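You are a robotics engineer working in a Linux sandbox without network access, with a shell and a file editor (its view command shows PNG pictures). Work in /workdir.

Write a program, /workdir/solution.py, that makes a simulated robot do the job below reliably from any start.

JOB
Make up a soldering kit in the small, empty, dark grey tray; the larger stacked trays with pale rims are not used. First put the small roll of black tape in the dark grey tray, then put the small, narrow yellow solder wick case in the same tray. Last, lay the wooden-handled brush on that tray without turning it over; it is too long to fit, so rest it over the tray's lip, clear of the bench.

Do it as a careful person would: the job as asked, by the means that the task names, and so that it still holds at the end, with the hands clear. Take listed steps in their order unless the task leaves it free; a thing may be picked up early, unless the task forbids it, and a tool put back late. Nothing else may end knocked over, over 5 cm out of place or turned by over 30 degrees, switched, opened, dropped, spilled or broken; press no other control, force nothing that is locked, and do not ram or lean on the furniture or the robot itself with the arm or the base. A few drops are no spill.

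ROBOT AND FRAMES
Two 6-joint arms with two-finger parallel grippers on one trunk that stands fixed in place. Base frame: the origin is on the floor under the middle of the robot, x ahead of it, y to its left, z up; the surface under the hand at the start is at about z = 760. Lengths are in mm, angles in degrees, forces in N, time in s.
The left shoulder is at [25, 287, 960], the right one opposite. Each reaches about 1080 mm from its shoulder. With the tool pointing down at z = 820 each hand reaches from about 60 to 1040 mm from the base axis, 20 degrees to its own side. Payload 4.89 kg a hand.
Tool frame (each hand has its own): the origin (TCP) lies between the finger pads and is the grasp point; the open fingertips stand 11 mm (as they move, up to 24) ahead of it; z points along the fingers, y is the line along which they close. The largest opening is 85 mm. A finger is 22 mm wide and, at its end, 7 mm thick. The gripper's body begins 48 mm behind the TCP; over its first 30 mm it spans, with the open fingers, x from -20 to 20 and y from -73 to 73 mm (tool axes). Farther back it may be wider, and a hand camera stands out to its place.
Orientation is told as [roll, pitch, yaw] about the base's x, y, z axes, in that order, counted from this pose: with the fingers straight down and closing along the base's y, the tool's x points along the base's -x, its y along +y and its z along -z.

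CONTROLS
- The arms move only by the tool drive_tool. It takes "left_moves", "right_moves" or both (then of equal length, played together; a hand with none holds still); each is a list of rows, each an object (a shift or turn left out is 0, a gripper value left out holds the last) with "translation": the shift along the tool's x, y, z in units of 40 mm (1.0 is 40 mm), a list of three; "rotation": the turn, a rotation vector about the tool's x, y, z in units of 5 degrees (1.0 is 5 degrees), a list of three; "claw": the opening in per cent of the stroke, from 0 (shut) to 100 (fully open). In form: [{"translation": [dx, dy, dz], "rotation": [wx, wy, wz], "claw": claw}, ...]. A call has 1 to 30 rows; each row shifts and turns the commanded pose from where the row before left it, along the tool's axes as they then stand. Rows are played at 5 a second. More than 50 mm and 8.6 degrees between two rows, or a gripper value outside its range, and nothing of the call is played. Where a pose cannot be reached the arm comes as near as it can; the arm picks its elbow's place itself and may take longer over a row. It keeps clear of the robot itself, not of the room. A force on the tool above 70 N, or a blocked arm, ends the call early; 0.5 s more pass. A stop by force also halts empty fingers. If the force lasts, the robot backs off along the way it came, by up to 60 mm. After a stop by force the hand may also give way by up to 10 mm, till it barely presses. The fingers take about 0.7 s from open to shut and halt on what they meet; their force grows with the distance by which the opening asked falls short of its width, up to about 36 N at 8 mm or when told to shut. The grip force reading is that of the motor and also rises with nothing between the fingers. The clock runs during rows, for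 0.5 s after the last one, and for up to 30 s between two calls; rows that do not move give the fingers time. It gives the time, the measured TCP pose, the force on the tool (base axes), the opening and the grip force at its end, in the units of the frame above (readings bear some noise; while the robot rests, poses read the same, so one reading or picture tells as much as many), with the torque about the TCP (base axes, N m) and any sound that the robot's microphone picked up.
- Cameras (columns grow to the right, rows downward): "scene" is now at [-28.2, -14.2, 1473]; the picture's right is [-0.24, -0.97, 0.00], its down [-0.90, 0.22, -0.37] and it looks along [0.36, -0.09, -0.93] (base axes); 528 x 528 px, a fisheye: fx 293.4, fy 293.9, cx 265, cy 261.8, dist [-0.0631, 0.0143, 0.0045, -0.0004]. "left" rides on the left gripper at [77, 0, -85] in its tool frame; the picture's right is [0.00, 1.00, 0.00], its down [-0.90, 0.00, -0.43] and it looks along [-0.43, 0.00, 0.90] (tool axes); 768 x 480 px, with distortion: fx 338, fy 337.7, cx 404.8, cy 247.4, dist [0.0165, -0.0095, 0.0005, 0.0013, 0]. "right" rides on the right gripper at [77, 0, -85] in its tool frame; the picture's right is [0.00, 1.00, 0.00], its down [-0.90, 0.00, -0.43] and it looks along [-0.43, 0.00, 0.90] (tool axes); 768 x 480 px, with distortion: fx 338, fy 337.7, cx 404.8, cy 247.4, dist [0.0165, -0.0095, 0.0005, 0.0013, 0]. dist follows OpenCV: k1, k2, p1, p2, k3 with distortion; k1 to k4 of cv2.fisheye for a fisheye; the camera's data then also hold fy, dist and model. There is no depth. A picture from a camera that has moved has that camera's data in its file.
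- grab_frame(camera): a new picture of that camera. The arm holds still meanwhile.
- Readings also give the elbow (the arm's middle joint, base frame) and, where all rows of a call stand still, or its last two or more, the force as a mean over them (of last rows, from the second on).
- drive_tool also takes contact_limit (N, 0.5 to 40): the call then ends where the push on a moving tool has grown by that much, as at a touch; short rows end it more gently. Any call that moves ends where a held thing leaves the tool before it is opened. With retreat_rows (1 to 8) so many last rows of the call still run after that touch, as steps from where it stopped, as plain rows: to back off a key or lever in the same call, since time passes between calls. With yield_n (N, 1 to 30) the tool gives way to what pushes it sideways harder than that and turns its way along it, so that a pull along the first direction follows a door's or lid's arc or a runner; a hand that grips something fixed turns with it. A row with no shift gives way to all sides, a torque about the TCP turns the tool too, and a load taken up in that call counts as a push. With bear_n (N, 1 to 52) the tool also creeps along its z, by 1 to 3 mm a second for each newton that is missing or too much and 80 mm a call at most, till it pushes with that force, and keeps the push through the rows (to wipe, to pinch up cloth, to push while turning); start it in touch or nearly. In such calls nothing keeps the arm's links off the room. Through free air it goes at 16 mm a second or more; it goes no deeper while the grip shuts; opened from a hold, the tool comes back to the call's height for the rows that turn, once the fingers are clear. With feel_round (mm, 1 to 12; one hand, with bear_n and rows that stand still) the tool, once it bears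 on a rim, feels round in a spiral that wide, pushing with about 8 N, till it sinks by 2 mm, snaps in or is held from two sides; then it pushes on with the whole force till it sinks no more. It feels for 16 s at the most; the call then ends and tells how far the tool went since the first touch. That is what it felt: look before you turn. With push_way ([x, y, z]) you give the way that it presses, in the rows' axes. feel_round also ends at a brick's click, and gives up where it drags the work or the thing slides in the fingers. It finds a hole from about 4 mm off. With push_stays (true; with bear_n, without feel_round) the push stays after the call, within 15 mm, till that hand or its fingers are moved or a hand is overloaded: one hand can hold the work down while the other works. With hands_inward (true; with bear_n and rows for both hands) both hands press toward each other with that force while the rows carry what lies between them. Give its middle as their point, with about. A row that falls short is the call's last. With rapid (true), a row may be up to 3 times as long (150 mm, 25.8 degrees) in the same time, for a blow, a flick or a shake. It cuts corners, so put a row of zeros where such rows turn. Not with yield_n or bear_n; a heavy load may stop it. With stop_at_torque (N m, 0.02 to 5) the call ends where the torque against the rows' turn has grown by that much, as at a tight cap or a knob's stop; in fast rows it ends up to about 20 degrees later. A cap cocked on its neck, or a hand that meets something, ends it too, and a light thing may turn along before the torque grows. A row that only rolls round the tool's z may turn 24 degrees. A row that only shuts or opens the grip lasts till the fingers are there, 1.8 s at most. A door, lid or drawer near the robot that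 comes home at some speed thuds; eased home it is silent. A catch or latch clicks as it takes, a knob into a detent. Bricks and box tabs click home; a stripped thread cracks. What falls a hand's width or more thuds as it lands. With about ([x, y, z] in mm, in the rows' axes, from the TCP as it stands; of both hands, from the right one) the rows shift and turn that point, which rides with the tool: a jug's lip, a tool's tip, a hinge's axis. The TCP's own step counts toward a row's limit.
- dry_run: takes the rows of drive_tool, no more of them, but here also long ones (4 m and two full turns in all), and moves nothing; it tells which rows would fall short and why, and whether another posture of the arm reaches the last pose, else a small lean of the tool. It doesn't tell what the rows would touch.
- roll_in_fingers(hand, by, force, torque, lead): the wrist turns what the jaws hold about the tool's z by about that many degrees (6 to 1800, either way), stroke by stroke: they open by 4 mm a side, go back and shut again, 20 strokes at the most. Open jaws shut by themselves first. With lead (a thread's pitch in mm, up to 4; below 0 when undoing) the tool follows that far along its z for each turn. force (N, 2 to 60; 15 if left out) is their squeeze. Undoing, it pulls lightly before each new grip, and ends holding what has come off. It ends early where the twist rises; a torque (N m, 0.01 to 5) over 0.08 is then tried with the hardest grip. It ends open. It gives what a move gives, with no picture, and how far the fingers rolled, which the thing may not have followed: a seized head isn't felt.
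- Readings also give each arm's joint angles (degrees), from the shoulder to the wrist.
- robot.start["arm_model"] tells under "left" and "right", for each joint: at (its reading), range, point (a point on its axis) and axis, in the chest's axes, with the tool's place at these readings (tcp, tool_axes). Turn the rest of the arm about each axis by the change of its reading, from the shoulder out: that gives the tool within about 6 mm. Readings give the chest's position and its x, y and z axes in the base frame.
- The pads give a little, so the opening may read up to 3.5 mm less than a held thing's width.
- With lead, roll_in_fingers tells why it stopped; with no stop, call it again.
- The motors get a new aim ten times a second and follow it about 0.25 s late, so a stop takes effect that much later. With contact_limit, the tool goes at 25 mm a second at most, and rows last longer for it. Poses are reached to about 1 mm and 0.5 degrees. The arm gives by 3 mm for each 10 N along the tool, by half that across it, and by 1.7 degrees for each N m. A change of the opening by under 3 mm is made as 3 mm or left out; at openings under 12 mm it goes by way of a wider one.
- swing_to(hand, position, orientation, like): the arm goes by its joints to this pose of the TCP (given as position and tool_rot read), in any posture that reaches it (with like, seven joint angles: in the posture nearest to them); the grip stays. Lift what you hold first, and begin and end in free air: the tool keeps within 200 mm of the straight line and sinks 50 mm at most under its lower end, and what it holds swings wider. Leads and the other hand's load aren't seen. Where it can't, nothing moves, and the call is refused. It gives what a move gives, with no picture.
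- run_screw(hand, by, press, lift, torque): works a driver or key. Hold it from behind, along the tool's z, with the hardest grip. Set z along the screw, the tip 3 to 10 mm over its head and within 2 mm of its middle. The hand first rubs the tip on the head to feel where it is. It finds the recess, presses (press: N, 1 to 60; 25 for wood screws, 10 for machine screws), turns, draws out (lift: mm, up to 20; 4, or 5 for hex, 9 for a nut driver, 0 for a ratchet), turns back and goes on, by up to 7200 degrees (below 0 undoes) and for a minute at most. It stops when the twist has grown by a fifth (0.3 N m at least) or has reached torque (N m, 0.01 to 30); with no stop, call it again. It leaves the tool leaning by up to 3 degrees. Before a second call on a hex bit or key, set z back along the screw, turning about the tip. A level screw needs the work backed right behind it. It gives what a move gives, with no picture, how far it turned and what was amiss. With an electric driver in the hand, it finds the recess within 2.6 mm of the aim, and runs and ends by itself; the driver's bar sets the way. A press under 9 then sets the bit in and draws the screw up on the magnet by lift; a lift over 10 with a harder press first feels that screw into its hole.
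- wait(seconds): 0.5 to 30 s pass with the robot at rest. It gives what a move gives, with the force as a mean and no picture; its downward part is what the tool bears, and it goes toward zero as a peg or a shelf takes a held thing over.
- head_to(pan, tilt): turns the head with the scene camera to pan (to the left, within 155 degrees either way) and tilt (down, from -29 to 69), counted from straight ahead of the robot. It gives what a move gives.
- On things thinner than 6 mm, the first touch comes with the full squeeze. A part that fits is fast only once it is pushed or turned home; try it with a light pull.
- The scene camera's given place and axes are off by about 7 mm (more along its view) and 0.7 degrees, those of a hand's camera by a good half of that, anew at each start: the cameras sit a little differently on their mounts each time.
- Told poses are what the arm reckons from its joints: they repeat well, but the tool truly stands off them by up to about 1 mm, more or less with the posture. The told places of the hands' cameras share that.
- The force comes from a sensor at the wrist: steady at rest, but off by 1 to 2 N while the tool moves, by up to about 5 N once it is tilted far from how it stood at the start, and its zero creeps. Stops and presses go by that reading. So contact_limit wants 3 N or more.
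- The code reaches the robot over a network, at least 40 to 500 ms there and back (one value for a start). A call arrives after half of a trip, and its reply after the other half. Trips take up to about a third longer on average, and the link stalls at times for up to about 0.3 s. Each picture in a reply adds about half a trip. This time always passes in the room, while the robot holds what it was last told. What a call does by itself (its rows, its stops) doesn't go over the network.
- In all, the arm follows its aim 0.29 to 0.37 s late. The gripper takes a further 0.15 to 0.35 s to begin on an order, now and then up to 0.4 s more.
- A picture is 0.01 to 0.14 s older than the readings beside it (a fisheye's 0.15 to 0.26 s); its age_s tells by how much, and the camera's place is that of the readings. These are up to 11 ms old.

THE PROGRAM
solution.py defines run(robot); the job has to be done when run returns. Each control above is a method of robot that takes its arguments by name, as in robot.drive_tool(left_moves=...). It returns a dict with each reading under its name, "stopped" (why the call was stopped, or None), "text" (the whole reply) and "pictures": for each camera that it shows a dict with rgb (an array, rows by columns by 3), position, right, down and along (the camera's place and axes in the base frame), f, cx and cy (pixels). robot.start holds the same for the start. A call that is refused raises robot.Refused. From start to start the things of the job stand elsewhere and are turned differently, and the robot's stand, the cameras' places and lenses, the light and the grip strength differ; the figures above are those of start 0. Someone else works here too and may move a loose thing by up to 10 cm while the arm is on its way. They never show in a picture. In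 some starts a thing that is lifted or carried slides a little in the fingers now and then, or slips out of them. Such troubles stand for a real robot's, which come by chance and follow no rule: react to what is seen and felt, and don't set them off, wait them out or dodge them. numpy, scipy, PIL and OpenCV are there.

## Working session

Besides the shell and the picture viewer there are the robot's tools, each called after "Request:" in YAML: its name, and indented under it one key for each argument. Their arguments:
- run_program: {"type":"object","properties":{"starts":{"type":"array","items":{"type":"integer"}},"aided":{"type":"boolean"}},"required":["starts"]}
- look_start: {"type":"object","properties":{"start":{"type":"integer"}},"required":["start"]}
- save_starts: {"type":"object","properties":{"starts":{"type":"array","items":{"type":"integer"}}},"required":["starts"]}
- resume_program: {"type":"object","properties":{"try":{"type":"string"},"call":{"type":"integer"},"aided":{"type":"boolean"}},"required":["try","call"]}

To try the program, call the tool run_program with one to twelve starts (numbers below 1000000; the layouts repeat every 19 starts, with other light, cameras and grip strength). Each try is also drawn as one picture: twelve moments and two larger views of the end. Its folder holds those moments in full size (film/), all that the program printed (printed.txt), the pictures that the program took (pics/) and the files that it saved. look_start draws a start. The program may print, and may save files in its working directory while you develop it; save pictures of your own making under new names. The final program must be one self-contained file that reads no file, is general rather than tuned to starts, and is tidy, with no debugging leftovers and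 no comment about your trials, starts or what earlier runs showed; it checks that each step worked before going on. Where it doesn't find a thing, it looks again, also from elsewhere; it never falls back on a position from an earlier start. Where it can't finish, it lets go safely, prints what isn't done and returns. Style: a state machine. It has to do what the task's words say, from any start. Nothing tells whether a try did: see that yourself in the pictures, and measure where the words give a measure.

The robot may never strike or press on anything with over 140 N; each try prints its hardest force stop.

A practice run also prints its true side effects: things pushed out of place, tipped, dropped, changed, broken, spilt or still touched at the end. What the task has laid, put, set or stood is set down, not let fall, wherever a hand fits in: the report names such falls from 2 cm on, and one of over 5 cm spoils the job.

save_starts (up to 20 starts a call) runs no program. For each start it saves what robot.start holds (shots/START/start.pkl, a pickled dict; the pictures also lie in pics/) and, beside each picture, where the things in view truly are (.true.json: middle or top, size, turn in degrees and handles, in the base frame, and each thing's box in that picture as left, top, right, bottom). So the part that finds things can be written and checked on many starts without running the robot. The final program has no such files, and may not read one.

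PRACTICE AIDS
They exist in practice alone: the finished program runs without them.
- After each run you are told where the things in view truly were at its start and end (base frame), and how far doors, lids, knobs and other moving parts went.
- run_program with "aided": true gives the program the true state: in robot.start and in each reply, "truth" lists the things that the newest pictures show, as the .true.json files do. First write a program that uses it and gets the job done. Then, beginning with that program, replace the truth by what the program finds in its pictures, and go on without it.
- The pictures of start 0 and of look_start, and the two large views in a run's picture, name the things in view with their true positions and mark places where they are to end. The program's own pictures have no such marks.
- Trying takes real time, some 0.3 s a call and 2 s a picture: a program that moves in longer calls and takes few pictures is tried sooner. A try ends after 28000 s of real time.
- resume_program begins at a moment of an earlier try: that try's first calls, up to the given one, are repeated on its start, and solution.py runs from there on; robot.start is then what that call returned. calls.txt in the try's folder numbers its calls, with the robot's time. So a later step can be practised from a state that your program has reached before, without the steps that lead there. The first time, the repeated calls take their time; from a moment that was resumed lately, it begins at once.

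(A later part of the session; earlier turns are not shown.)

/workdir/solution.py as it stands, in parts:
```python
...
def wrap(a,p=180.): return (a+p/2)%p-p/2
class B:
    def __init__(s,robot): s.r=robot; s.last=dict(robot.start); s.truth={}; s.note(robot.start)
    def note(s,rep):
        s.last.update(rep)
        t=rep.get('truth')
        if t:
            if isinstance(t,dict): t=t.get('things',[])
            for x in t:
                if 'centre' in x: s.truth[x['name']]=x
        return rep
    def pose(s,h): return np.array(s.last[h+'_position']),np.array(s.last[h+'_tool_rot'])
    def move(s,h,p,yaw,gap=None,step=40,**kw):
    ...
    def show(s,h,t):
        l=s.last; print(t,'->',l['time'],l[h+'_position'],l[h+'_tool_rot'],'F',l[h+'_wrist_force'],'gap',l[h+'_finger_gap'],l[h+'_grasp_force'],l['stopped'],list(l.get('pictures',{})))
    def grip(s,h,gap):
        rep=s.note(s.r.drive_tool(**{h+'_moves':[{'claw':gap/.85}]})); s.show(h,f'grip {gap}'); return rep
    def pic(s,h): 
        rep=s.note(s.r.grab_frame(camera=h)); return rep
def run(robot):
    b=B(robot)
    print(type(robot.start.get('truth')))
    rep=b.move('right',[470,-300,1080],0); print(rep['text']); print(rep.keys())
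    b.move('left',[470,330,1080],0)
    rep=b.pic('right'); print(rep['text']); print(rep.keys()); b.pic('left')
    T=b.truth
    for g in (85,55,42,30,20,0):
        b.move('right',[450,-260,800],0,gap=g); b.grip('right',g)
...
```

Request:
run_program:
  starts: [0]
  aided: true

```text
start 0: the program ran to its end; ended at 153 s after 110 calls; force stops 0; side effects: none; picture: runs/002_start0/film.png
truly, at the start (base frame, mm): insulating tape roll middle [611.0, -197.0, 768.0], turned -156.0 degrees; salvage tray top [505.0, -97.0, 764.0], turned -114.0 degrees; solder wick case middle [529.0, -350.0, 764.0], turned -68.0 degrees; dusting brush middle [528.0, 337.0, 766.0], turned 47.0 degrees; salvage tray middle [505.0, -97.0, 768.0], turned -114.0 degrees; flux carton middle [676.0, 185.0, 782.0], turned 82.0 degrees; gel pen middle [807.0, 201.0, 815.0], turned 84.0 degrees; glue carton middle [685.0, 293.0, 781.0], turned 85.0 degrees; ballpoint pen middle [819.0, 207.0, 827.0], turned 89.0 degrees; pen cup middle [801.0, 214.0, 790.0], turned 90.0 degrees; rosin lid middle [663.0, -122.0, 803.0], turned 90.0 degrees; red test lead middle [834.0, 316.0, 821.0]; rosin pot middle [663.0, -122.0, 779.0], turned 90.0 degrees; mini computer middle [510.0, -632.0, 779.0], turned 90.0 degrees; black test lead middle [792.0, 390.0, 832.0]; foam-lined tray middle [730.0, -498.0, 766.0], turned 97.0 degrees
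truly, at the end (base frame, mm): insulating tape roll middle [500.0, -64.0, 772.0], turned 180.0 degrees; salvage tray top [505.0, -96.0, 764.0], turned -114.0 degrees; solder wick case middle [530.0, -350.0, 764.0], turned -68.0 degrees; dusting brush middle [520.0, -103.0, 781.0], turned 66.0 degrees; salvage tray middle [505.0, -96.0, 768.0], turned -114.0 degrees; rosin lid middle [663.0, -122.0, 803.0], turned 90.0 degrees; rosin pot middle [663.0, -122.0, 779.0], turned 90.0 degrees; coin buzzer middle [678.0, -137.0, 762.0], turned 90.0 degrees; video cord middle [400.0, -717.0, 850.0]; mini computer middle [510.0, -632.0, 779.0], turned 90.0 degrees; flux carton middle [676.0, 185.0, 782.0], turned 82.0 degrees; monitor middle [485.0, -840.0, 974.0], turned 90.0 degrees; pull tab middle [895.0, -65.0, 760.0], turned 90.0 degrees
truly, parts that move: multimeter dial turns from 0 (shut) to 180 (open) degrees: 0 at the start, 0 to 0 on the way, 0 at the end
 [477.7, -115.8, 794.5] [0.1, -0.3, 66.1] F [-0.5, 1.0, 1.0] gap 0.0 28.6 None []
move [ 477.2 -115.3  785.5] 66.0 -> 112.5 [475.8, -115.2, 787.5] [0.0, -0.2, 66.1] F [0.1, 0.8, 1.1] gap 0.0 29.0 stopped in row 12 (right hand): the force on the tool changed by as much as was asked; the commanded pose now lies on the row's line, as far along as the tool got []
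grip 20 -> 114.2 [475.9, -115.2, 787.7] [0.0, -0.2, 66.1] F [-0.5, 0.4, 1.5] gap 20.0 0.0 None []
move [ 477.2 -115.3  830. ] 66.0 -> 115.7 [477.7, -114.8, 829.5] [-0.1, 0.2, 66.1] F [-0.1, 0.1, 0.4] gap 20.0 0.0 None []
move [ 477.2 -115.3  900. ] 66.0 -> 117.8 [477.3, -115.1, 900.1] [0.2, 0.2, 66.1] F [-0.4, 0.8, 1.1] gap 85.3 0.1 None []
move [ 400. -420. 1080.] 0.0 -> 121.0 [399.5, -420.3, 1079.3] [0.3, 0.0, 0.0] F [0.1, 0.8, 0.5] gap 85.3 0.1 None []
move [469.6 329.2 900. ] 0.3 -> 122.8 [469.1, 329.1, 900.3] [-0.1, -0.1, 0.3] F [0.1, -0.2, -0.3] gap 85.3 0.1 None []
move [528. 337. 900.] 47.0 -> 125.0 [528.4, 337.4, 899.7] [0.3, 0.1, 47.0] F [0.2, -0.3, 0.1] gap 35.6 0.0 None []
move [528. 337. 830.] 47.0 -> 126.5 [527.8, 336.5, 829.5] [-0.1, -0.1, 47.0] F [0.4, -0.1, 0.4] gap 35.6 0.0 None []
move [528.  337.  785.5] 47.0 -> 130.1 [528.6, 336.6, 784.8] [-0.2, -0.1, 47.0] F [0.5, -0.1, 0.2] gap 35.6 0.1 None []
grip 0 -> 131.8 [528.6, 336.6, 784.9] [-0.2, -0.1, 47.0] F [0.4, -0.4, 0.8] gap 17.9 35.6 None []
move [528.  337.  830.5] 47.0 -> 133.5 [527.7, 336.7, 830.3] [0.2, 0.0, 47.0] F [0.4, -0.5, -0.7] gap 17.9 36.2 None []
move [ 519.6 -103.5  830.5] 66.0 -> 138.3 [519.9, -103.4, 830.7] [0.2, 0.2, 66.1] F [0.3, -0.1, -0.2] gap 17.9 35.9 None []
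move [ 519.6 -103.5  806.5] 66.0 -> 140.8 [519.8, -103.5, 806.7] [-0.2, -0.3, 66.1] F [0.7, -0.2, -0.1] gap 17.9 35.5 None []
move [ 519.6 -103.5  797.5] 66.0 -> 144.3 [520.1, -103.5, 800.1] [-0.2, 0.2, 66.1] F [0.9, -0.3, 0.6] gap 17.9 35.9 stopped in row 14 (left hand): the force on the tool changed by as much as was asked; the commanded pose now lies on the row's line, as far along as the tool got []
grip 28 -> 145.9 [520.0, -103.6, 800.2] [-0.2, 0.2, 66.0] F [1.1, 0.0, 0.0] gap 28.1 0.1 None []
move [ 519.6 -103.5  830. ] 66.0 -> 147.1 [520.0, -103.5, 829.9] [0.3, -0.2, 66.0] F [0.5, -0.2, -0.1] gap 28.1 0.1 None []
move [ 519.6 -103.5  900. ] 66.0 -> 149.3 [518.9, -103.1, 899.6] [-0.2, 0.1, 66.1] F [0.8, 0.0, -0.4] gap 85.3 0.2 None []
move [505. -97. 980.] 0.0 -> 152.2 [505.8, -96.8, 980.1] [0.1, 0.0, -0.2] F [0.7, -0.1, 0.1] gap 85.3 0.0 None []
```

```bash
cd /workdir; cut -c1-260 runs/002_start0/printed.txt | sed 's/stopped in row/SIR/; s/the force on the tool changed by as much as was asked.*/FORCE/' | head -150; ls runs/002_start0 runs/002_start0/pics | head -80 | tr '\n' ' '
```

```text
<class 'list'>
move [ 470. -300. 1080.] 0.0 -> 1.6 [469.5, -299.9, 1080.1] [-0.4, -0.1, 0.1] F [-0.2, 0.5, 1.2] gap 85.3 0.0 None []
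time: 1.6
left_position: [607.4, 136.4, 998.6]
left_tool_rot: [-0.1, -0.1, 0.3]
left_wrist_force: [0.2, 0.0, 0.1]
left_ft_torque: [0.0, 0.03, 0.0]
left_finger_gap: 85.3
left_grasp_force: 0.1
left_joint angles: [14.8, 17.7, 0.0, 90.8, 108.6, 89.9, 15.1]
left_elbow: [183.1, 380.1, 1364.9]
right_position: [469.5, -299.9, 1080.1]
right_tool_rot: [-0.4, -0.1, 0.1]
right_wrist_force: [-0.2, 0.5, 1.2]
right_ft_torque: [-0.06, -0.05, 0.01]
right_finger_gap: 85.3
right_grasp_force: 0.0
right_joint angles: [-1.8, -11.2, 0.0, 109.3, 98.2, 90.4, -1.9]
right_elbow: [-22.0, -409.9, 1376.9]
right joints allow a turn about the tool's z of: [170.0, -170.0]
chest position: [-0.0, -0.0, 960.1]
chest axes: [[1.0, 0.0, 0.0001], [0.0, 1.0, 0.0], [-0.0001, 0.0, 1.0]]
head pan, tilt: [-13.8, 68.3]
dict_keys(['stopped', 'text', 'time', 'left_position', 'left_tool_rot', 'left_wrist_force', 'left_ft_torque', 'left_finger_gap', 'left_grasp_force', 'left_joint angles', 'left_elbow', 'right_position', 'right_tool_rot', 'right_wrist_force', 'right_ft_torque', 
move [ 470.  330. 1080.] 0.0 -> 3.9 [469.6, 329.2, 1080.0] [-0.3, -0.3, 0.3] F [-0.2, -0.3, -0.3] gap 85.3 0.0 None []
taken
dict_keys(['stopped', 'text', 'taken', 'truth', 'pictures'])
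move [ 450. -260.  800.] 0.0 -> 7.0 [449.1, -258.9, 800.1] [-0.1, 0.0, 0.1] F [-0.4, 0.2, 1.4] gap 85.3 0.0 None []
grip 85 -> 8.0 [449.6, -259.3, 800.3] [0.0, -0.1, 0.1] F [-0.2, 0.4, 1.3] gap 85.3 0.1 None []
move [ 450. -260.  777.] 0.0 -> 9.1 [449.2, -260.2, 776.6] [0.0, 0.0, 0.1] F [-0.5, -0.4, 0.9] gap 85.3 0.1 None []
move [ 450. -260.  763.] 0.0 -> 12.3 [450.6, -259.6, 770.3] [-0.1, 0.0, -0.2] F [-0.3, 0.2, 1.7] gap 85.3 0.7 SIR 13 (right hand): FORCE
time: 12.3
left_position: [469.6, 329.2, 1080.1]
left_tool_rot: [-0.1, -0.2, 0.3]
left_wrist_force: [0.5, -0.1, 0.0]
left_ft_torque: [0.02, 0.07, 0.0]
left_finger_gap: 85.3
left_grasp_force: 0.1
left_joint angles: [-6.2, -12.4, 0.0, 110.2, 98.0, 89.9, -5.9]
left_elbow: [-30.1, 403.1, 1374.9]
right_position: [450.6, -259.6, 770.3]
right_tool_rot: [-0.1, 0.0, -0.2]
right_wrist_force: [-0.3, 0.2, 1.7]
right_ft_torque: [-0.02, -0.06, 0.03]
right_finger_gap: 85.3
right_grasp_force: 0.7
right_joint angles: [3.9, 17.7, 0.0, 136.4, 154.1, 90.1, 4.1]
right_elbow: [187.9, -404.3, 1365.1]
right joints allow a turn about the tool's z of: [170.0, -170.0]
chest position: [0.1, -0.0, 960.1]
chest axes: [[1.0, 0.0, 0.0], [0.0, 1.0, 0.0], [0.0, 0.0, 1.0]]
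head pan, tilt: [-13.8, 68.3]
SIR 13 (right hand): FORCE
wait -> 13.5 [450.6, -259.6, 770.4] [-0.1, 0.0, -0.2] F [-0.5, -0.2, 1.4] gap 85.3 0.4 None []
move [ 450. -260.  800.] 0.0 -> 14.5 [449.1, -260.1, 799.8] [0.0, 0.0, -0.2] F [-0.1, 0.9, 0.2] gap 85.3 0.0 None []
move [ 450. -260.  800.] 0.0 -> 16.5 [450.1, -260.2, 800.7] [0.1, 0.2, 0.3] F [-0.7, 0.6, 0.9] gap 55.1 0.1 None []
grip 55 -> 17.6 [450.1, -260.2, 800.6] [0.1, 0.2, 0.3] F [-0.8, 0.4, 0.5] gap 55.1 0.2 None []
move [ 450. -260.  789.] 0.0 -> 18.6 [450.5, -260.3, 788.9] [0.1, 0.2, -0.2] F [-0.1, 0.6, 1.1] gap 55.1 0.1 None []
move [ 450. -260.  775.] 0.0 -> 22.4 [450.1, -260.2, 779.5] [-0.1, -0.3, -0.2] F [0.7, 0.0, 1.4] gap 55.1 0.5 SIR 16 (right hand): FORCE
wait -> 23.6 [450.1, -260.2, 779.5] [0.0, -0.3, -0.2] F [0.5, 0.0, 1.3] gap 55.1 0.0 None []
move [ 450. -260.  800.] 0.0 -> 24.6 [450.3, -260.3, 799.8] [0.1, 0.2, 0.3] F [-0.2, 1.3, 0.8] gap 55.1 0.1 None []
move [ 450. -260.  800.] 0.0 -> 26.7 [450.3, -260.3, 799.9] [0.0, -0.3, -0.2] F [-0.1, 1.1, -0.2] gap 42.4 0.0 None []
grip 42 -> 27.7 [450.3, -260.3, 799.9] [0.0, -0.3, -0.2] F [-0.1, 1.0, 0.0] gap 42.4 0.0 None []
move [ 450. -260.  789.] 0.0 -> 28.7 [449.2, -258.9, 789.6] [0.0, 0.2, 0.2] F [-0.2, 1.2, 1.0] gap 42.4 0.2 None []
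move [ 450. -260.  775.] 0.0 -> 32.4 [449.5, -260.5, 781.8] [0.0, 0.1, 0.2] F [0.2, 0.6, 1.3] gap 42.4 0.0 SIR 15 (right hand): FORCE
wait -> 33.6 [449.5, -260.5, 781.8] [0.0, 0.1, 0.1] F [-0.2, 0.0, 1.4] gap 42.4 0.1 None []
move [ 450. -260.  800.] 0.0 -> 34.6 [450.3, -259.8, 799.9] [0.0, 0.1, 0.1] F [0.1, 0.1, -0.1] gap 42.4 0.1 None []
move [ 450. -260.  800.] 0.0 -> 36.6 [450.4, -259.8, 800.0] [0.0, 0.1, -0.4] F [0.0, 0.1, 0.2] gap 30.4 0.0 None []
grip 30 -> 37.7 [450.4, -259.8, 800.0] [0.0, 0.1, -0.4] F [-0.2, -0.2, 0.4] gap 30.4 0.1 None []
move [ 450. -260.  789.] 0.0 -> 38.8 [448.8, -260.3, 788.9] [-0.1, -0.3, 0.1] F [-0.2, 0.2, 0.2] gap 30.4 0.0 None []
move [ 450. -260.  775.] 0.0 -> 41.6 [449.8, -260.3, 783.2] [-0.1, -0.4, 0.1] F [-0.2, 0.7, 1.4] gap 30.4 0.1 SIR 11 (right hand): FORCE
wait -> 42.8 [449.8, -260.3, 783.2] [-0.1, -0.4, 0.1] F [-0.3, 0.7, 1.1] gap 30.4 0.2 None []
move [ 450. -260.  800.] 0.0 -> 43.8 [450.1, -260.3, 800.0] [0.0, 0.1, 0.2] F [-0.4, 0.6, 0.3] gap 30.4 0.0 None []
move [ 450. -260.  800.] 0.0 -> 45.8 [450.4, -259.3, 800.2] [0.0, 0.1, 0.2] F [-0.6, 0.2, 0.2] gap 20.3 0.0 None []
grip 20 -> 47.0 [450.4, -259.3, 800.2] [0.0, 0.1, 0.2] F [-0.8, 0.2, 0.0] gap 20.3 0.1 None []
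move [ 450. -260.  789.] 0.0 -> 48.1 [449.9, -260.4, 789.0] [0.0, 0.1, -0.4] F [-0.3, 0.5, 0.6] gap 20.3 0.0 None []
move [ 450. -260.  775.] 0.0 -> 50.8 [449.9, -260.1, 783.6] [0.0, 0.1, -0.3] F [-0.1, 0.7, 1.3] gap 20.3 0.1 SIR 10 (right hand): FORCE
wait -> 52.0 [450.0, -260.2, 783.6] [0.0, 0.1, -0.3] F [0.0, 0.8, 1.2] gap 20.3 0.1 None []
move [ 450. -260.  800.] 0.0 -> 53.0 [449.7, -260.5, 799.9] [0.0, 0.1, 0.2] F [-0.5, 0.3, 0.7] gap 20.3 0.0 None []
move [ 450. -260.  800.] 0.0 -> 55.1 [449.9, -260.4, 800.3] [0.0, 0.1, 0.1] F [-0.1, 0.5, 0.8] gap 0.0 26.4 None []
grip 0 -> 56.1 [449.9, -260.4, 800.3] [0.0, 0.1, 0.1] F [-0.3, 0.9, 0.6] gap 0.0 26.6 None []
move [ 450. -260.  789.] 0.0 -> 57.1 [450.0, -259.3, 788.7] [-0.1, -0.1, -0.3] F [0.0, 0.7, 1.5] gap 0.0 26.5 None []
move [ 450. -260.  775.] 0.0 -> 60.2 [450.0, -258.9, 783.4] [-0.1, 0.0, -0.2] F [0.3, 0.5, 1.7] gap 0.0 26.7 SIR 12 (right hand): FORCE
wait -> 61.3 [450.0, -258.9, 783.4] [-0.1, -0.1, -0.2] F [0.2, 0.4, 1.5] gap 0.0 26.2 None []
move [ 450. -260.  800.] 0.0 -> 62.4 [450.5, -260.5, 800.4] [-0.1, -0.1, 0.3] F [-0.6, 0.5, 0.3] gap 0.0 26.1 None []
move [ 450.5 -260.5  900. ] 0.3 -> 64.2 [450.2, -261.0, 899.5] [0.4, -0.2, 0.3] F [0.0, 0.4, 1.0] gap 0.0 26.1 None []
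move [ 611. -197.  900.] 0.0 -> 66.0 [611.2, -196.6, 899.4] [-0.2, 0.4, 0.3] F [0.2, 0.9, 2.0] gap 55.6 0.0 None []
move [ 611. -197.  830.] 0.0 -> 67.5 [611.7, -197.0, 830.1] [0.3, -0.2, -0.2] F [-0.3, 1.1, 1.7] gap 55.6 0.1 None []
move [ 611. -197.  785.] 0.0 -> 71.1 [610.3, -197.2, 784.3] [-0.2, -0.2, -0.2] F [-0.4, 0.2, 1.4] gap 55.6 0.0 None []
grip 0 -> 73.5 [610.1, -197.2, 784.2] [-0.2, -0.1, -0.2] F [-0.3, 0.1, 2.0] gap 35.6 35.7 None []
move [ 611. -197.  830.] 0.0 -> 75.2 [610.6, -197.2, 830.0] [-0.1, 0.2, -0.2] F [0.2, 0.2, 0.5] gap 35.6 35.6 None []
move [499.5 -65.  830. ] -24.0 -> 77.8 [499.1, -65.8, 830.3] [0.4, 0.0, -23.7] F [0.2, 0.1, 0.9] gap 35.6 35.9 None []
move [499.5 -65.  794. ] -24.0 -> 80.9 [499.4, -65.3, 794.9] [-0.1, 0.0, -24.1] F [0.0, 0.7, 2.0] gap 35.6 34.9 None []
move [499.5 -65.  785. ] -24.0 -> 83.8 [499.2, -64.6, 788.5] [-0.1, -0.1, -24.1] F [0.0, 0.7, 1.5] gap 35.6 35.2 SIR 11 (right hand): FORCE
grip 45 -> 85.5 [499.2, -64.6, 788.5] [-0.1, 0.0, -24.1] F [0.4, 0.5, 0.9] gap 45.5 0.0 None []
move [499.5 -65.  830. ] -24.0 -> 87.0 [499.8, -65.1, 829.5] [0.0, -0.1, -23.6] F [0.1, 0.3, 0.1] gap 45.5 0.0 None []
move [499.5 -65.  900. ] -24.0 -> 89.2 [500.0, -64.7, 900.1] [-0.1, 0.0, -24.1] F [-0.6, -0.1, 1.1] gap 85.3 0.0 None []
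move [500.  -64.7 900. ] -24.1 -> 90.5 [500.0, -64.7, 900.1] [-0.1, 0.0, -24.1] F [-0.7, 0.1, 1.3] gap 85.3 0.1 None []
move [ 529. -350.  900.] -68.0 -> 93.1 [528.3, -350.8, 899.5] [0.0, 0.1, -68.1] F [-0.4, 0.8, 0.6] gap 29.6 0.1 None []
move [ 529. -350.  830.] -68.0 -> 94.6 [529.4, -349.6, 829.9] [0.0, 0.2, -68.1] F [-0.4, 0.5, 1.3] gap 29.6 0.1 None []
move [ 529.  -350.   785.5] -68.0 -> 98.1 [529.5, -349.3, 785.4] [0.0, 0.2, -68.1] F [-0.4, 0.4, 0.9] gap 29.6 0.0 None []
grip 0 -> 100.1 [529.5, -349.2, 785.3] [-0.3, -0.2, -68.1] F [-0.8, 0.3, 0.8] gap 10.4 36.3 None []
move [ 529.  -350.   830.5] -68.0 -> 101.8 [528.9, -350.0, 830.5] [0.3, 0.0, -67.7] F [-0.1, 0.9, 0.8] gap 0.0 29.0 SIR 4 (right hand): the held thing left the tool; the commanded pose is now the measured one []
move [ 477.2 -115.3  830.5] 66.0 -> 106.3 [477.5, -115.5, 831.2] [-0.1, 0.2, 65.6] F [-0.6, 1.0, 1.7] gap 0.0 28.6 None []
move [ 477.2 -115.3  794.5] 66.0 -> 109.4 [477.7, -115.8, 794.5] [0.1, -0.3, 66.1] F [-0.5, 1.0, 1.0] gap 0.0 28.6 None []
move [ 477.2 -115.3  785.5] 66.0 -> 112.5 [475.8, -115.2, 787.5] [0.0, -0.2, 66.1] F [0.1, 0.8, 1.1] gap 0.0 29.0 SIR 12 (right hand): FORCE
grip 20 -> 114.2 [475.9, -115.2, 787.7] [0.0, -0.2, 66.1] F [-0.5, 0.4, 1.5] gap 20.0 0.0 None []
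move [ 477.2 -115.3  830. ] 66.0 -> 115.7 [477.7, -114.8, 829.5] [-0.1, 0.2, 66.1] F [-0.1, 0.1, 0.4] gap 20.0 0.0 None []
move [ 477.2 -115.3  900. ] 66.0 -> 117.8 [477.3, -115.1, 900.1] [0.2, 0.2, 66.1] F [-0.4, 0.8, 1.1] gap 85.3 0.1 None []
move [ 400. -420. 1080.] 0.0 -> 121.0 [399.5, -420.3, 1079.3] [0.3, 0.0, 0.0] F [0.1, 0.8, 0.5] gap 85.3 0.1 None []
move [469.6 329.2 900. ] 0.3 -> 122.8 [469.1, 329.1, 900.3] [-0.1, -0.1, 0.3] F [0.1, -0.2, -0.3] gap 85.3 0.1 None []
move [528. 337. 900.] 47.0 -> 125.0 [528.4, 337.4, 899.7] [0.3, 0.1, 47.0] F [0.2, -0.3, 0.1] gap 35.6 0.0 None []
move [528. 337. 830.] 47.0 -> 126.5 [527.8, 336.5, 829.5] [-0.1, -0.1, 47.0] F [0.4, -0.1, 0.4] gap 35.6 0.0 None []
move [528.  337.  785.5] 47.0 -> 130.1 [528.6, 336.6, 784.8] [-0.2, -0.1, 47.0] F [0.5, -0.1, 0.2] gap 35.6 0.1 None []
grip 0 -> 131.8 [528.6, 336.6, 784.9] [-0.2, -0.1, 47.0] F [0.4, -0.4, 0.8] gap 17.9 35.6 None []
move [528.  337.  830.5] 47.0 -> 133.5 [527.7, 336.7, 830.3] [0.2, 0.0, 47.0] F [0.4, -0.5, -0.7] gap 17.9 36.2 None []
move [ 519.6 -103.5  830.5] 66.0 -> 138.3 [519.9, -103.4, 830.7] [0.2, 0.2, 66.1] F [0.3, -0.1, -0.2] gap 17.9 35.9 None []
move [ 519.6 -103.5  806.5] 66.0 -> 140.8 [519.8, -103.5, 806.7] [-0.2, -0.3, 66.1] F [0.7, -0.2, -0.1] gap 17.9 35.5 None []
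move [ 519.6 -103.5  797.5] 66.0 -> 144.3 [520.1, -103.5, 800.1] [-0.2, 0.2, 66.1] F [0.9, -0.3, 0.6] gap 17.9 35.9 SIR 14 (left hand): FORCE
grip 28 -> 145.9 [520.0, -103.6, 800.2] [-0.2, 0.2, 66.0] F [1.1, 0.0, 0.0] gap 28.1 0.1 None []
move [ 519.6 -103.5  830. ] 66.0 -> 147.1 [520.0, -103.5, 829.9] [0.3, -0.2, 66.0] F [0.5, -0.2, -0.1] gap 28.1 0.1 None []
move [ 519.6 -103.5  900. ] 66.0 -> 149.3 [518.9, -103.1, 899.6] [-0.2, 0.1, 66.1] F [0.8, 0.0, -0.4] gap 85.3 0.2 None []
move [505. -97. 980.] 0.0 -> 152.2 [505.8, -96.8, 980.1] [0.1, 0.0, -0.2] F [0.7, -0.1, 0.1] gap 85.3 0.0 None []
runs/002_start0: calls.txt film film.png pics printed.txt solution.py  runs/002_start0/pics: 000_left.json 000_left.png 000_right.json 000_right.png 000_scene.json 000_scene.png 003_right.json 003_right.png 004_left.json 004_left.png 013_right.json 013_right.png 022_right.json 022_right.png 031_right.json 031_right.png 039_right.json 039_right.png 048_right.json 048_right.png 056_right.json 056_right.png 060_right.json 060_right.png 062_right.json 062_right.png 065_right.json 065_right.png 068_right.json 068_right.png 071_right.json 071_right.png 075_right.json 075_right.png 078_right.json 078_right.png 081_right.json 081_right.png 084_right.json 084_right.png 087_right.json 087_right.png 089_right.json 089_right.png 093_right.json 093_right.png 096_right.json 096_right.png 100_right.json 100_right.png 103_right.json 103_right.png 105_right.json 105_right.png 110_left.json 110_left.png 112_left.json 112_left.png 115_left.json 115_left.png 118_left.json 118_left.png 121_left.json 121_left.png 124_left.json 124_left.png 128_left.json 128_left.png 130_left.json 130_left.png 132_left.json 
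```

View /workdir/runs/002_start0/film.png

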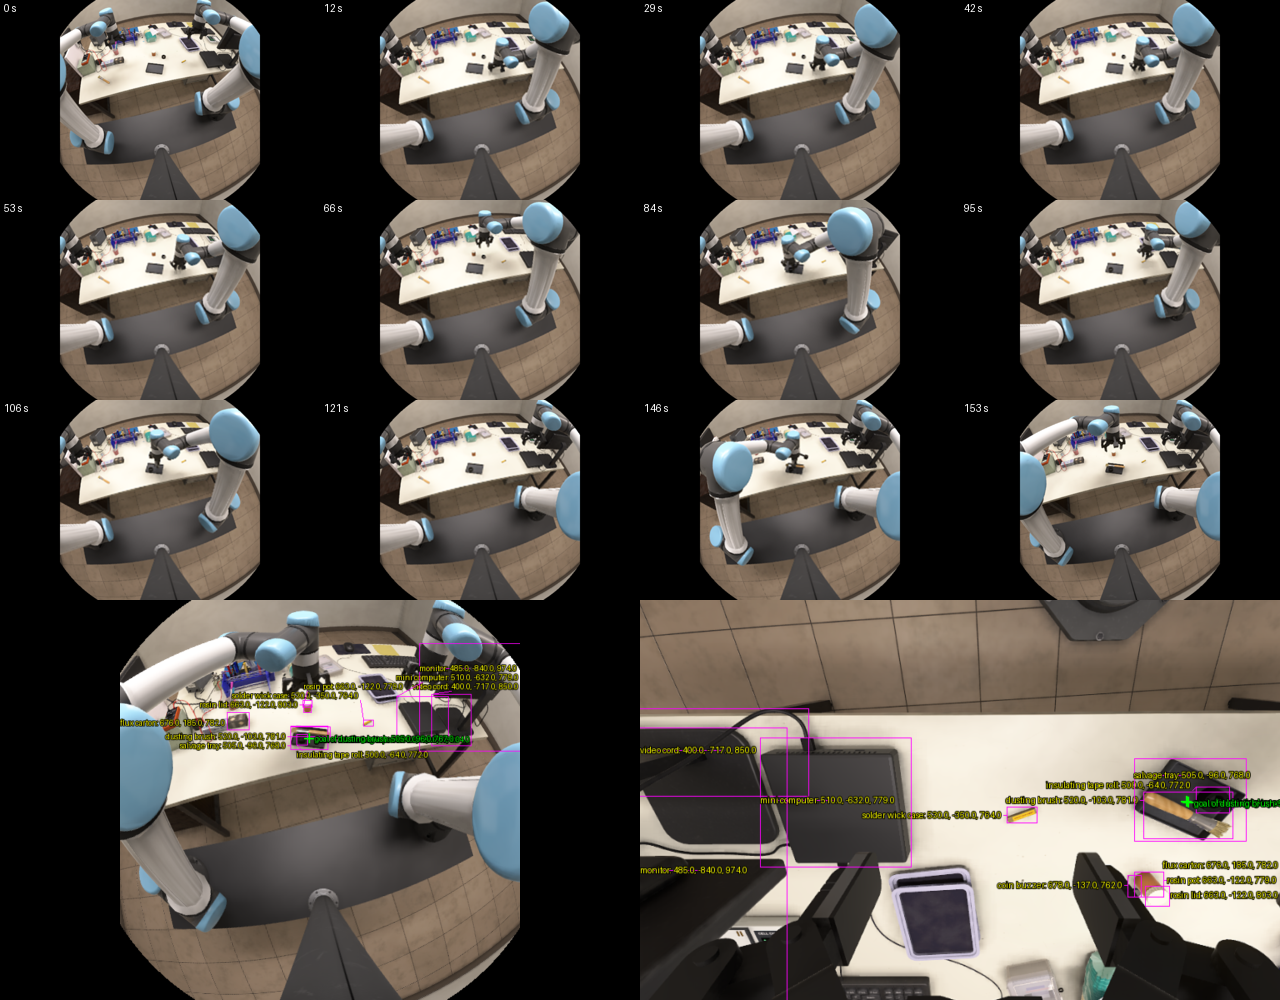

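```bash
cd /workdir; cat > dev/mont.py <<'E'
import sys,glob,os
from PIL import Image,ImageDraw
def mont(files,out,cols=3,scale=.66):
    w,h=int(768*scale),int(480*scale)
    W=Image.new('RGB',(w*cols,h*((len(files)+cols-1)//cols)))
    for i,f in enumerate(files):
        im=Image.open(f).convert('RGB').resize((w,h),Image.LANCZOS)
        ImageDraw.Draw(im).text((4,4),'/'.join(f.split('/')[-3::2]),fill=(255,0,0))
        W.paste(im,(w*(i%cols),h*(i//cols)))
    W.save(out)
if __name__=='__main__':
    d=sys.argv[1]
    fs=[glob.glob(f'{d}/pics/{int(n):03d}_*.png')[0] for n in sys.argv[2:]] or sorted(glob.glob(d+'/pics/*.png'))[3:]
    mont(fs,'/workdir/dev/z.png',cols=3 if len(fs)<19 else 4,scale=.66 if len(fs)<19 else .5)
E
ls runs/002_start0/pics | tail -6; python3 dev/mont.py runs/002_start0 3 60 62 68 71 81 84 87 89 110 112 118 121 128 132
```

```text
130_left.json
130_left.png
132_left.json
132_left.png
133_scene.json
133_scene.png
```

View /workdir/dev/z.png

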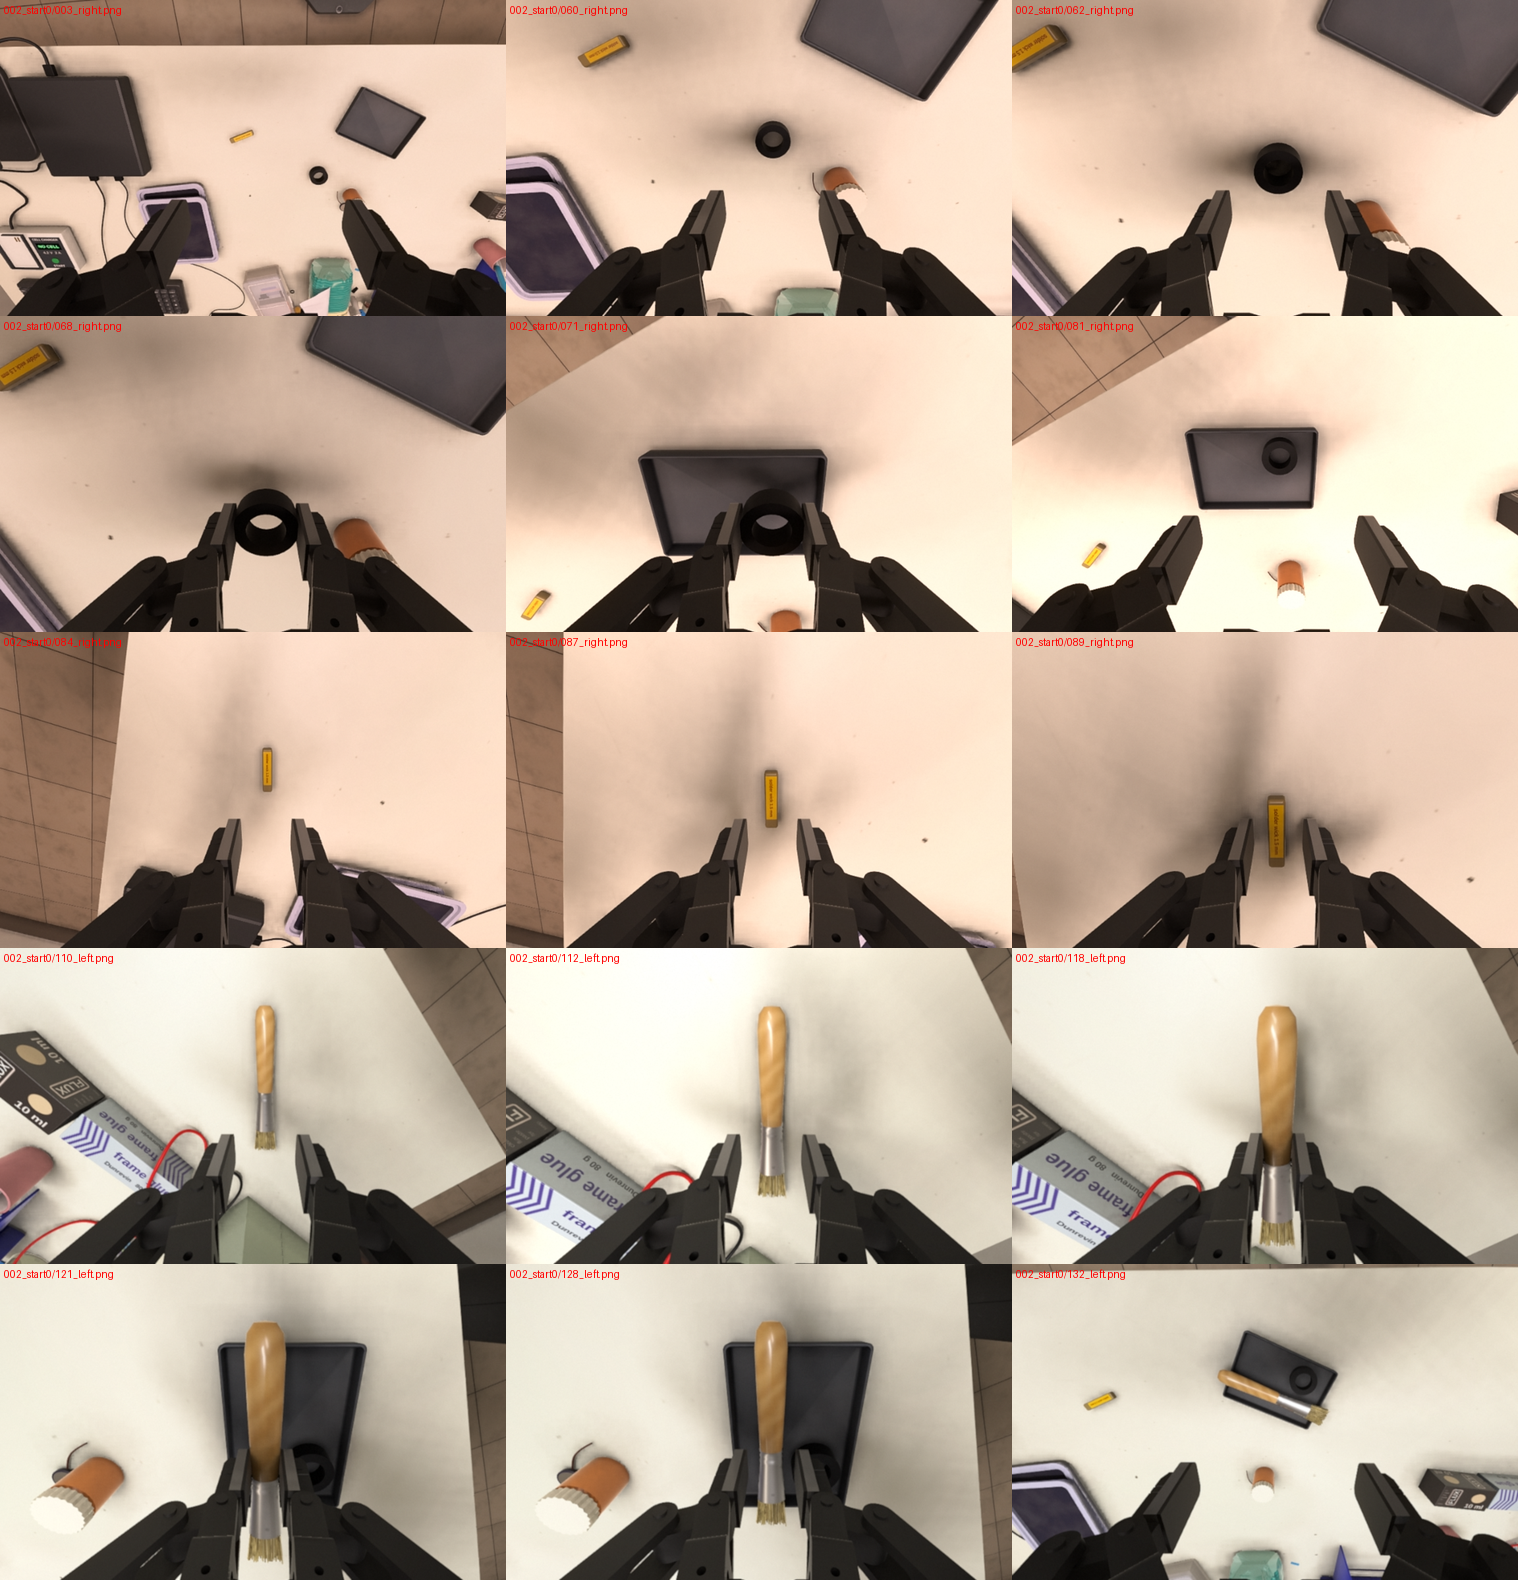

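```bash
cd /workdir; python3 - <<'E'
src=open('solution.py').read()
head=src[:src.index('def run(robot):')]
head=head.replace("rep=s.note(s.r.grab_frame(camera=h)); return rep","""rep=s.note(s.r.grab_frame(camera=h))
        s.log.append(dict(tag=tag,hand=h,pic=rep['pictures'][h],truth=rep['truth'],pos=s.last.get(h+'_position'),rot=s.last.get(h+'_tool_rot'),gap=s.last.get(h+'_finger_gap')))
        print('  PIC',len(s.log)-1,tag,[(n[:6],s.truth[n]['centre'],s.truth[n]['yaw'],s.truth[n]['tilt']) for n in NAMES if n in s.truth])
        return rep""").replace("def pic(s,h): ","def pic(s,h,tag=''):").replace("s.truth={};","s.truth={}; s.log=[];")
head=head.replace("l['stopped'],list(l.get('pictures',{})))","(l['stopped'] or '')[:75])")
body='''
import pickle
NAMES=('insulating tape roll','solder wick case','dusting brush','salvage tray')
def run(robot):
    b=B(robot); T=b.truth
    try: go(b,T)
    finally: pickle.dump(b.log,open('log.pkl','wb'))
def go(b,T):
    b.move('right',[450,-300,1100],0); b.move('left',[450,300,1100],0)
    b.pic('right','survey'); b.pic('left','survey')
    def tray():
        t=T['salvage tray']; c=np.array(t['centre'][:2]); a=wrap(t['yaw']); u=np.array([np.cos(np.radians(a)),np.sin(np.radians(a))]); return c,a,u,np.array([-u[1],u[0]])
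    def job(h,name,gap,z,slot,dz,rel):
      for attempt in range(4):
        b.move(h,[*b.pose(h)[0][:2],max(900,b.pose(h)[0][2])],b.pose(h)[1][2])
        for k in range(3):
            t=T[name]; xy=np.array(t['centre'][:2]); yaw=0 if 'tape' in name else wrap(t['yaw'])
            b.move(h,[*xy,900],yaw,gap=gap); b.pic(h,'hover')
            if np.linalg.norm(xy-T[name]['centre'][:2])>3: print('MOVED'); continue
            b.move(h,[*xy,850],yaw); b.pic(h,'near')
            if np.linalg.norm(xy-T[name]['centre'][:2])>3: print('MOVED near'); continue
            break
        b.move(h,[*xy,z+6],yaw,step=4,contact_limit=5)
        b.move(h,[*xy,z],yaw,step=1,contact_limit=3)
        b.grip(h,0)
        b.move(h,[*xy,z+65],yaw,step=15); b.pic(h,'lifted')
        if b.last[h+'_finger_gap']<4: print('LOST lift'); continue
        for k in range(3):
            c,a,u,v=tray(); dxy=c+slot[0]*u+slot[1]*v; dyaw=wrap(a+slot[2])
            b.move(h,[*dxy,z+65],dyaw,step=25); b.pic(h,'carried')
            if np.linalg.norm(c-tray()[0])>3: print('MOVED tray'); continue
            break
        if b.last[h+'_finger_gap']<4: print('LOST carry'); continue
        b.move(h,[*dxy,z+40],dyaw,step=25); b.pic(h,'preplace')
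        b.move(h,[*dxy,z+dz+5],dyaw,step=4,contact_limit=4)
        b.move(h,[*dxy,z+dz-4],dyaw,step=.7,contact_limit=3)
        b.grip(h,rel); 
        b.move(h,[*dxy,830],dyaw,step=15)
        b.move(h,[*c,920],dyaw,gap=85);b.pic(h,'check')
        return
    job('right',NAMES[0],55,784,(27,18,90),4,45)
    job('right',NAMES[1],30,784.5,(-28,18,0),4,20)
    b.move('right',[380,-400,1100],0); b.pic('right','survey')
    job('left',NAMES[2],36,785,(0,-16,0),16,28)
    b.move('left',[*tray()[0],980],0); b.pic('left','final')
'''
open('solution.py','w').write(head+body)
E
```

```text
(no output)
```

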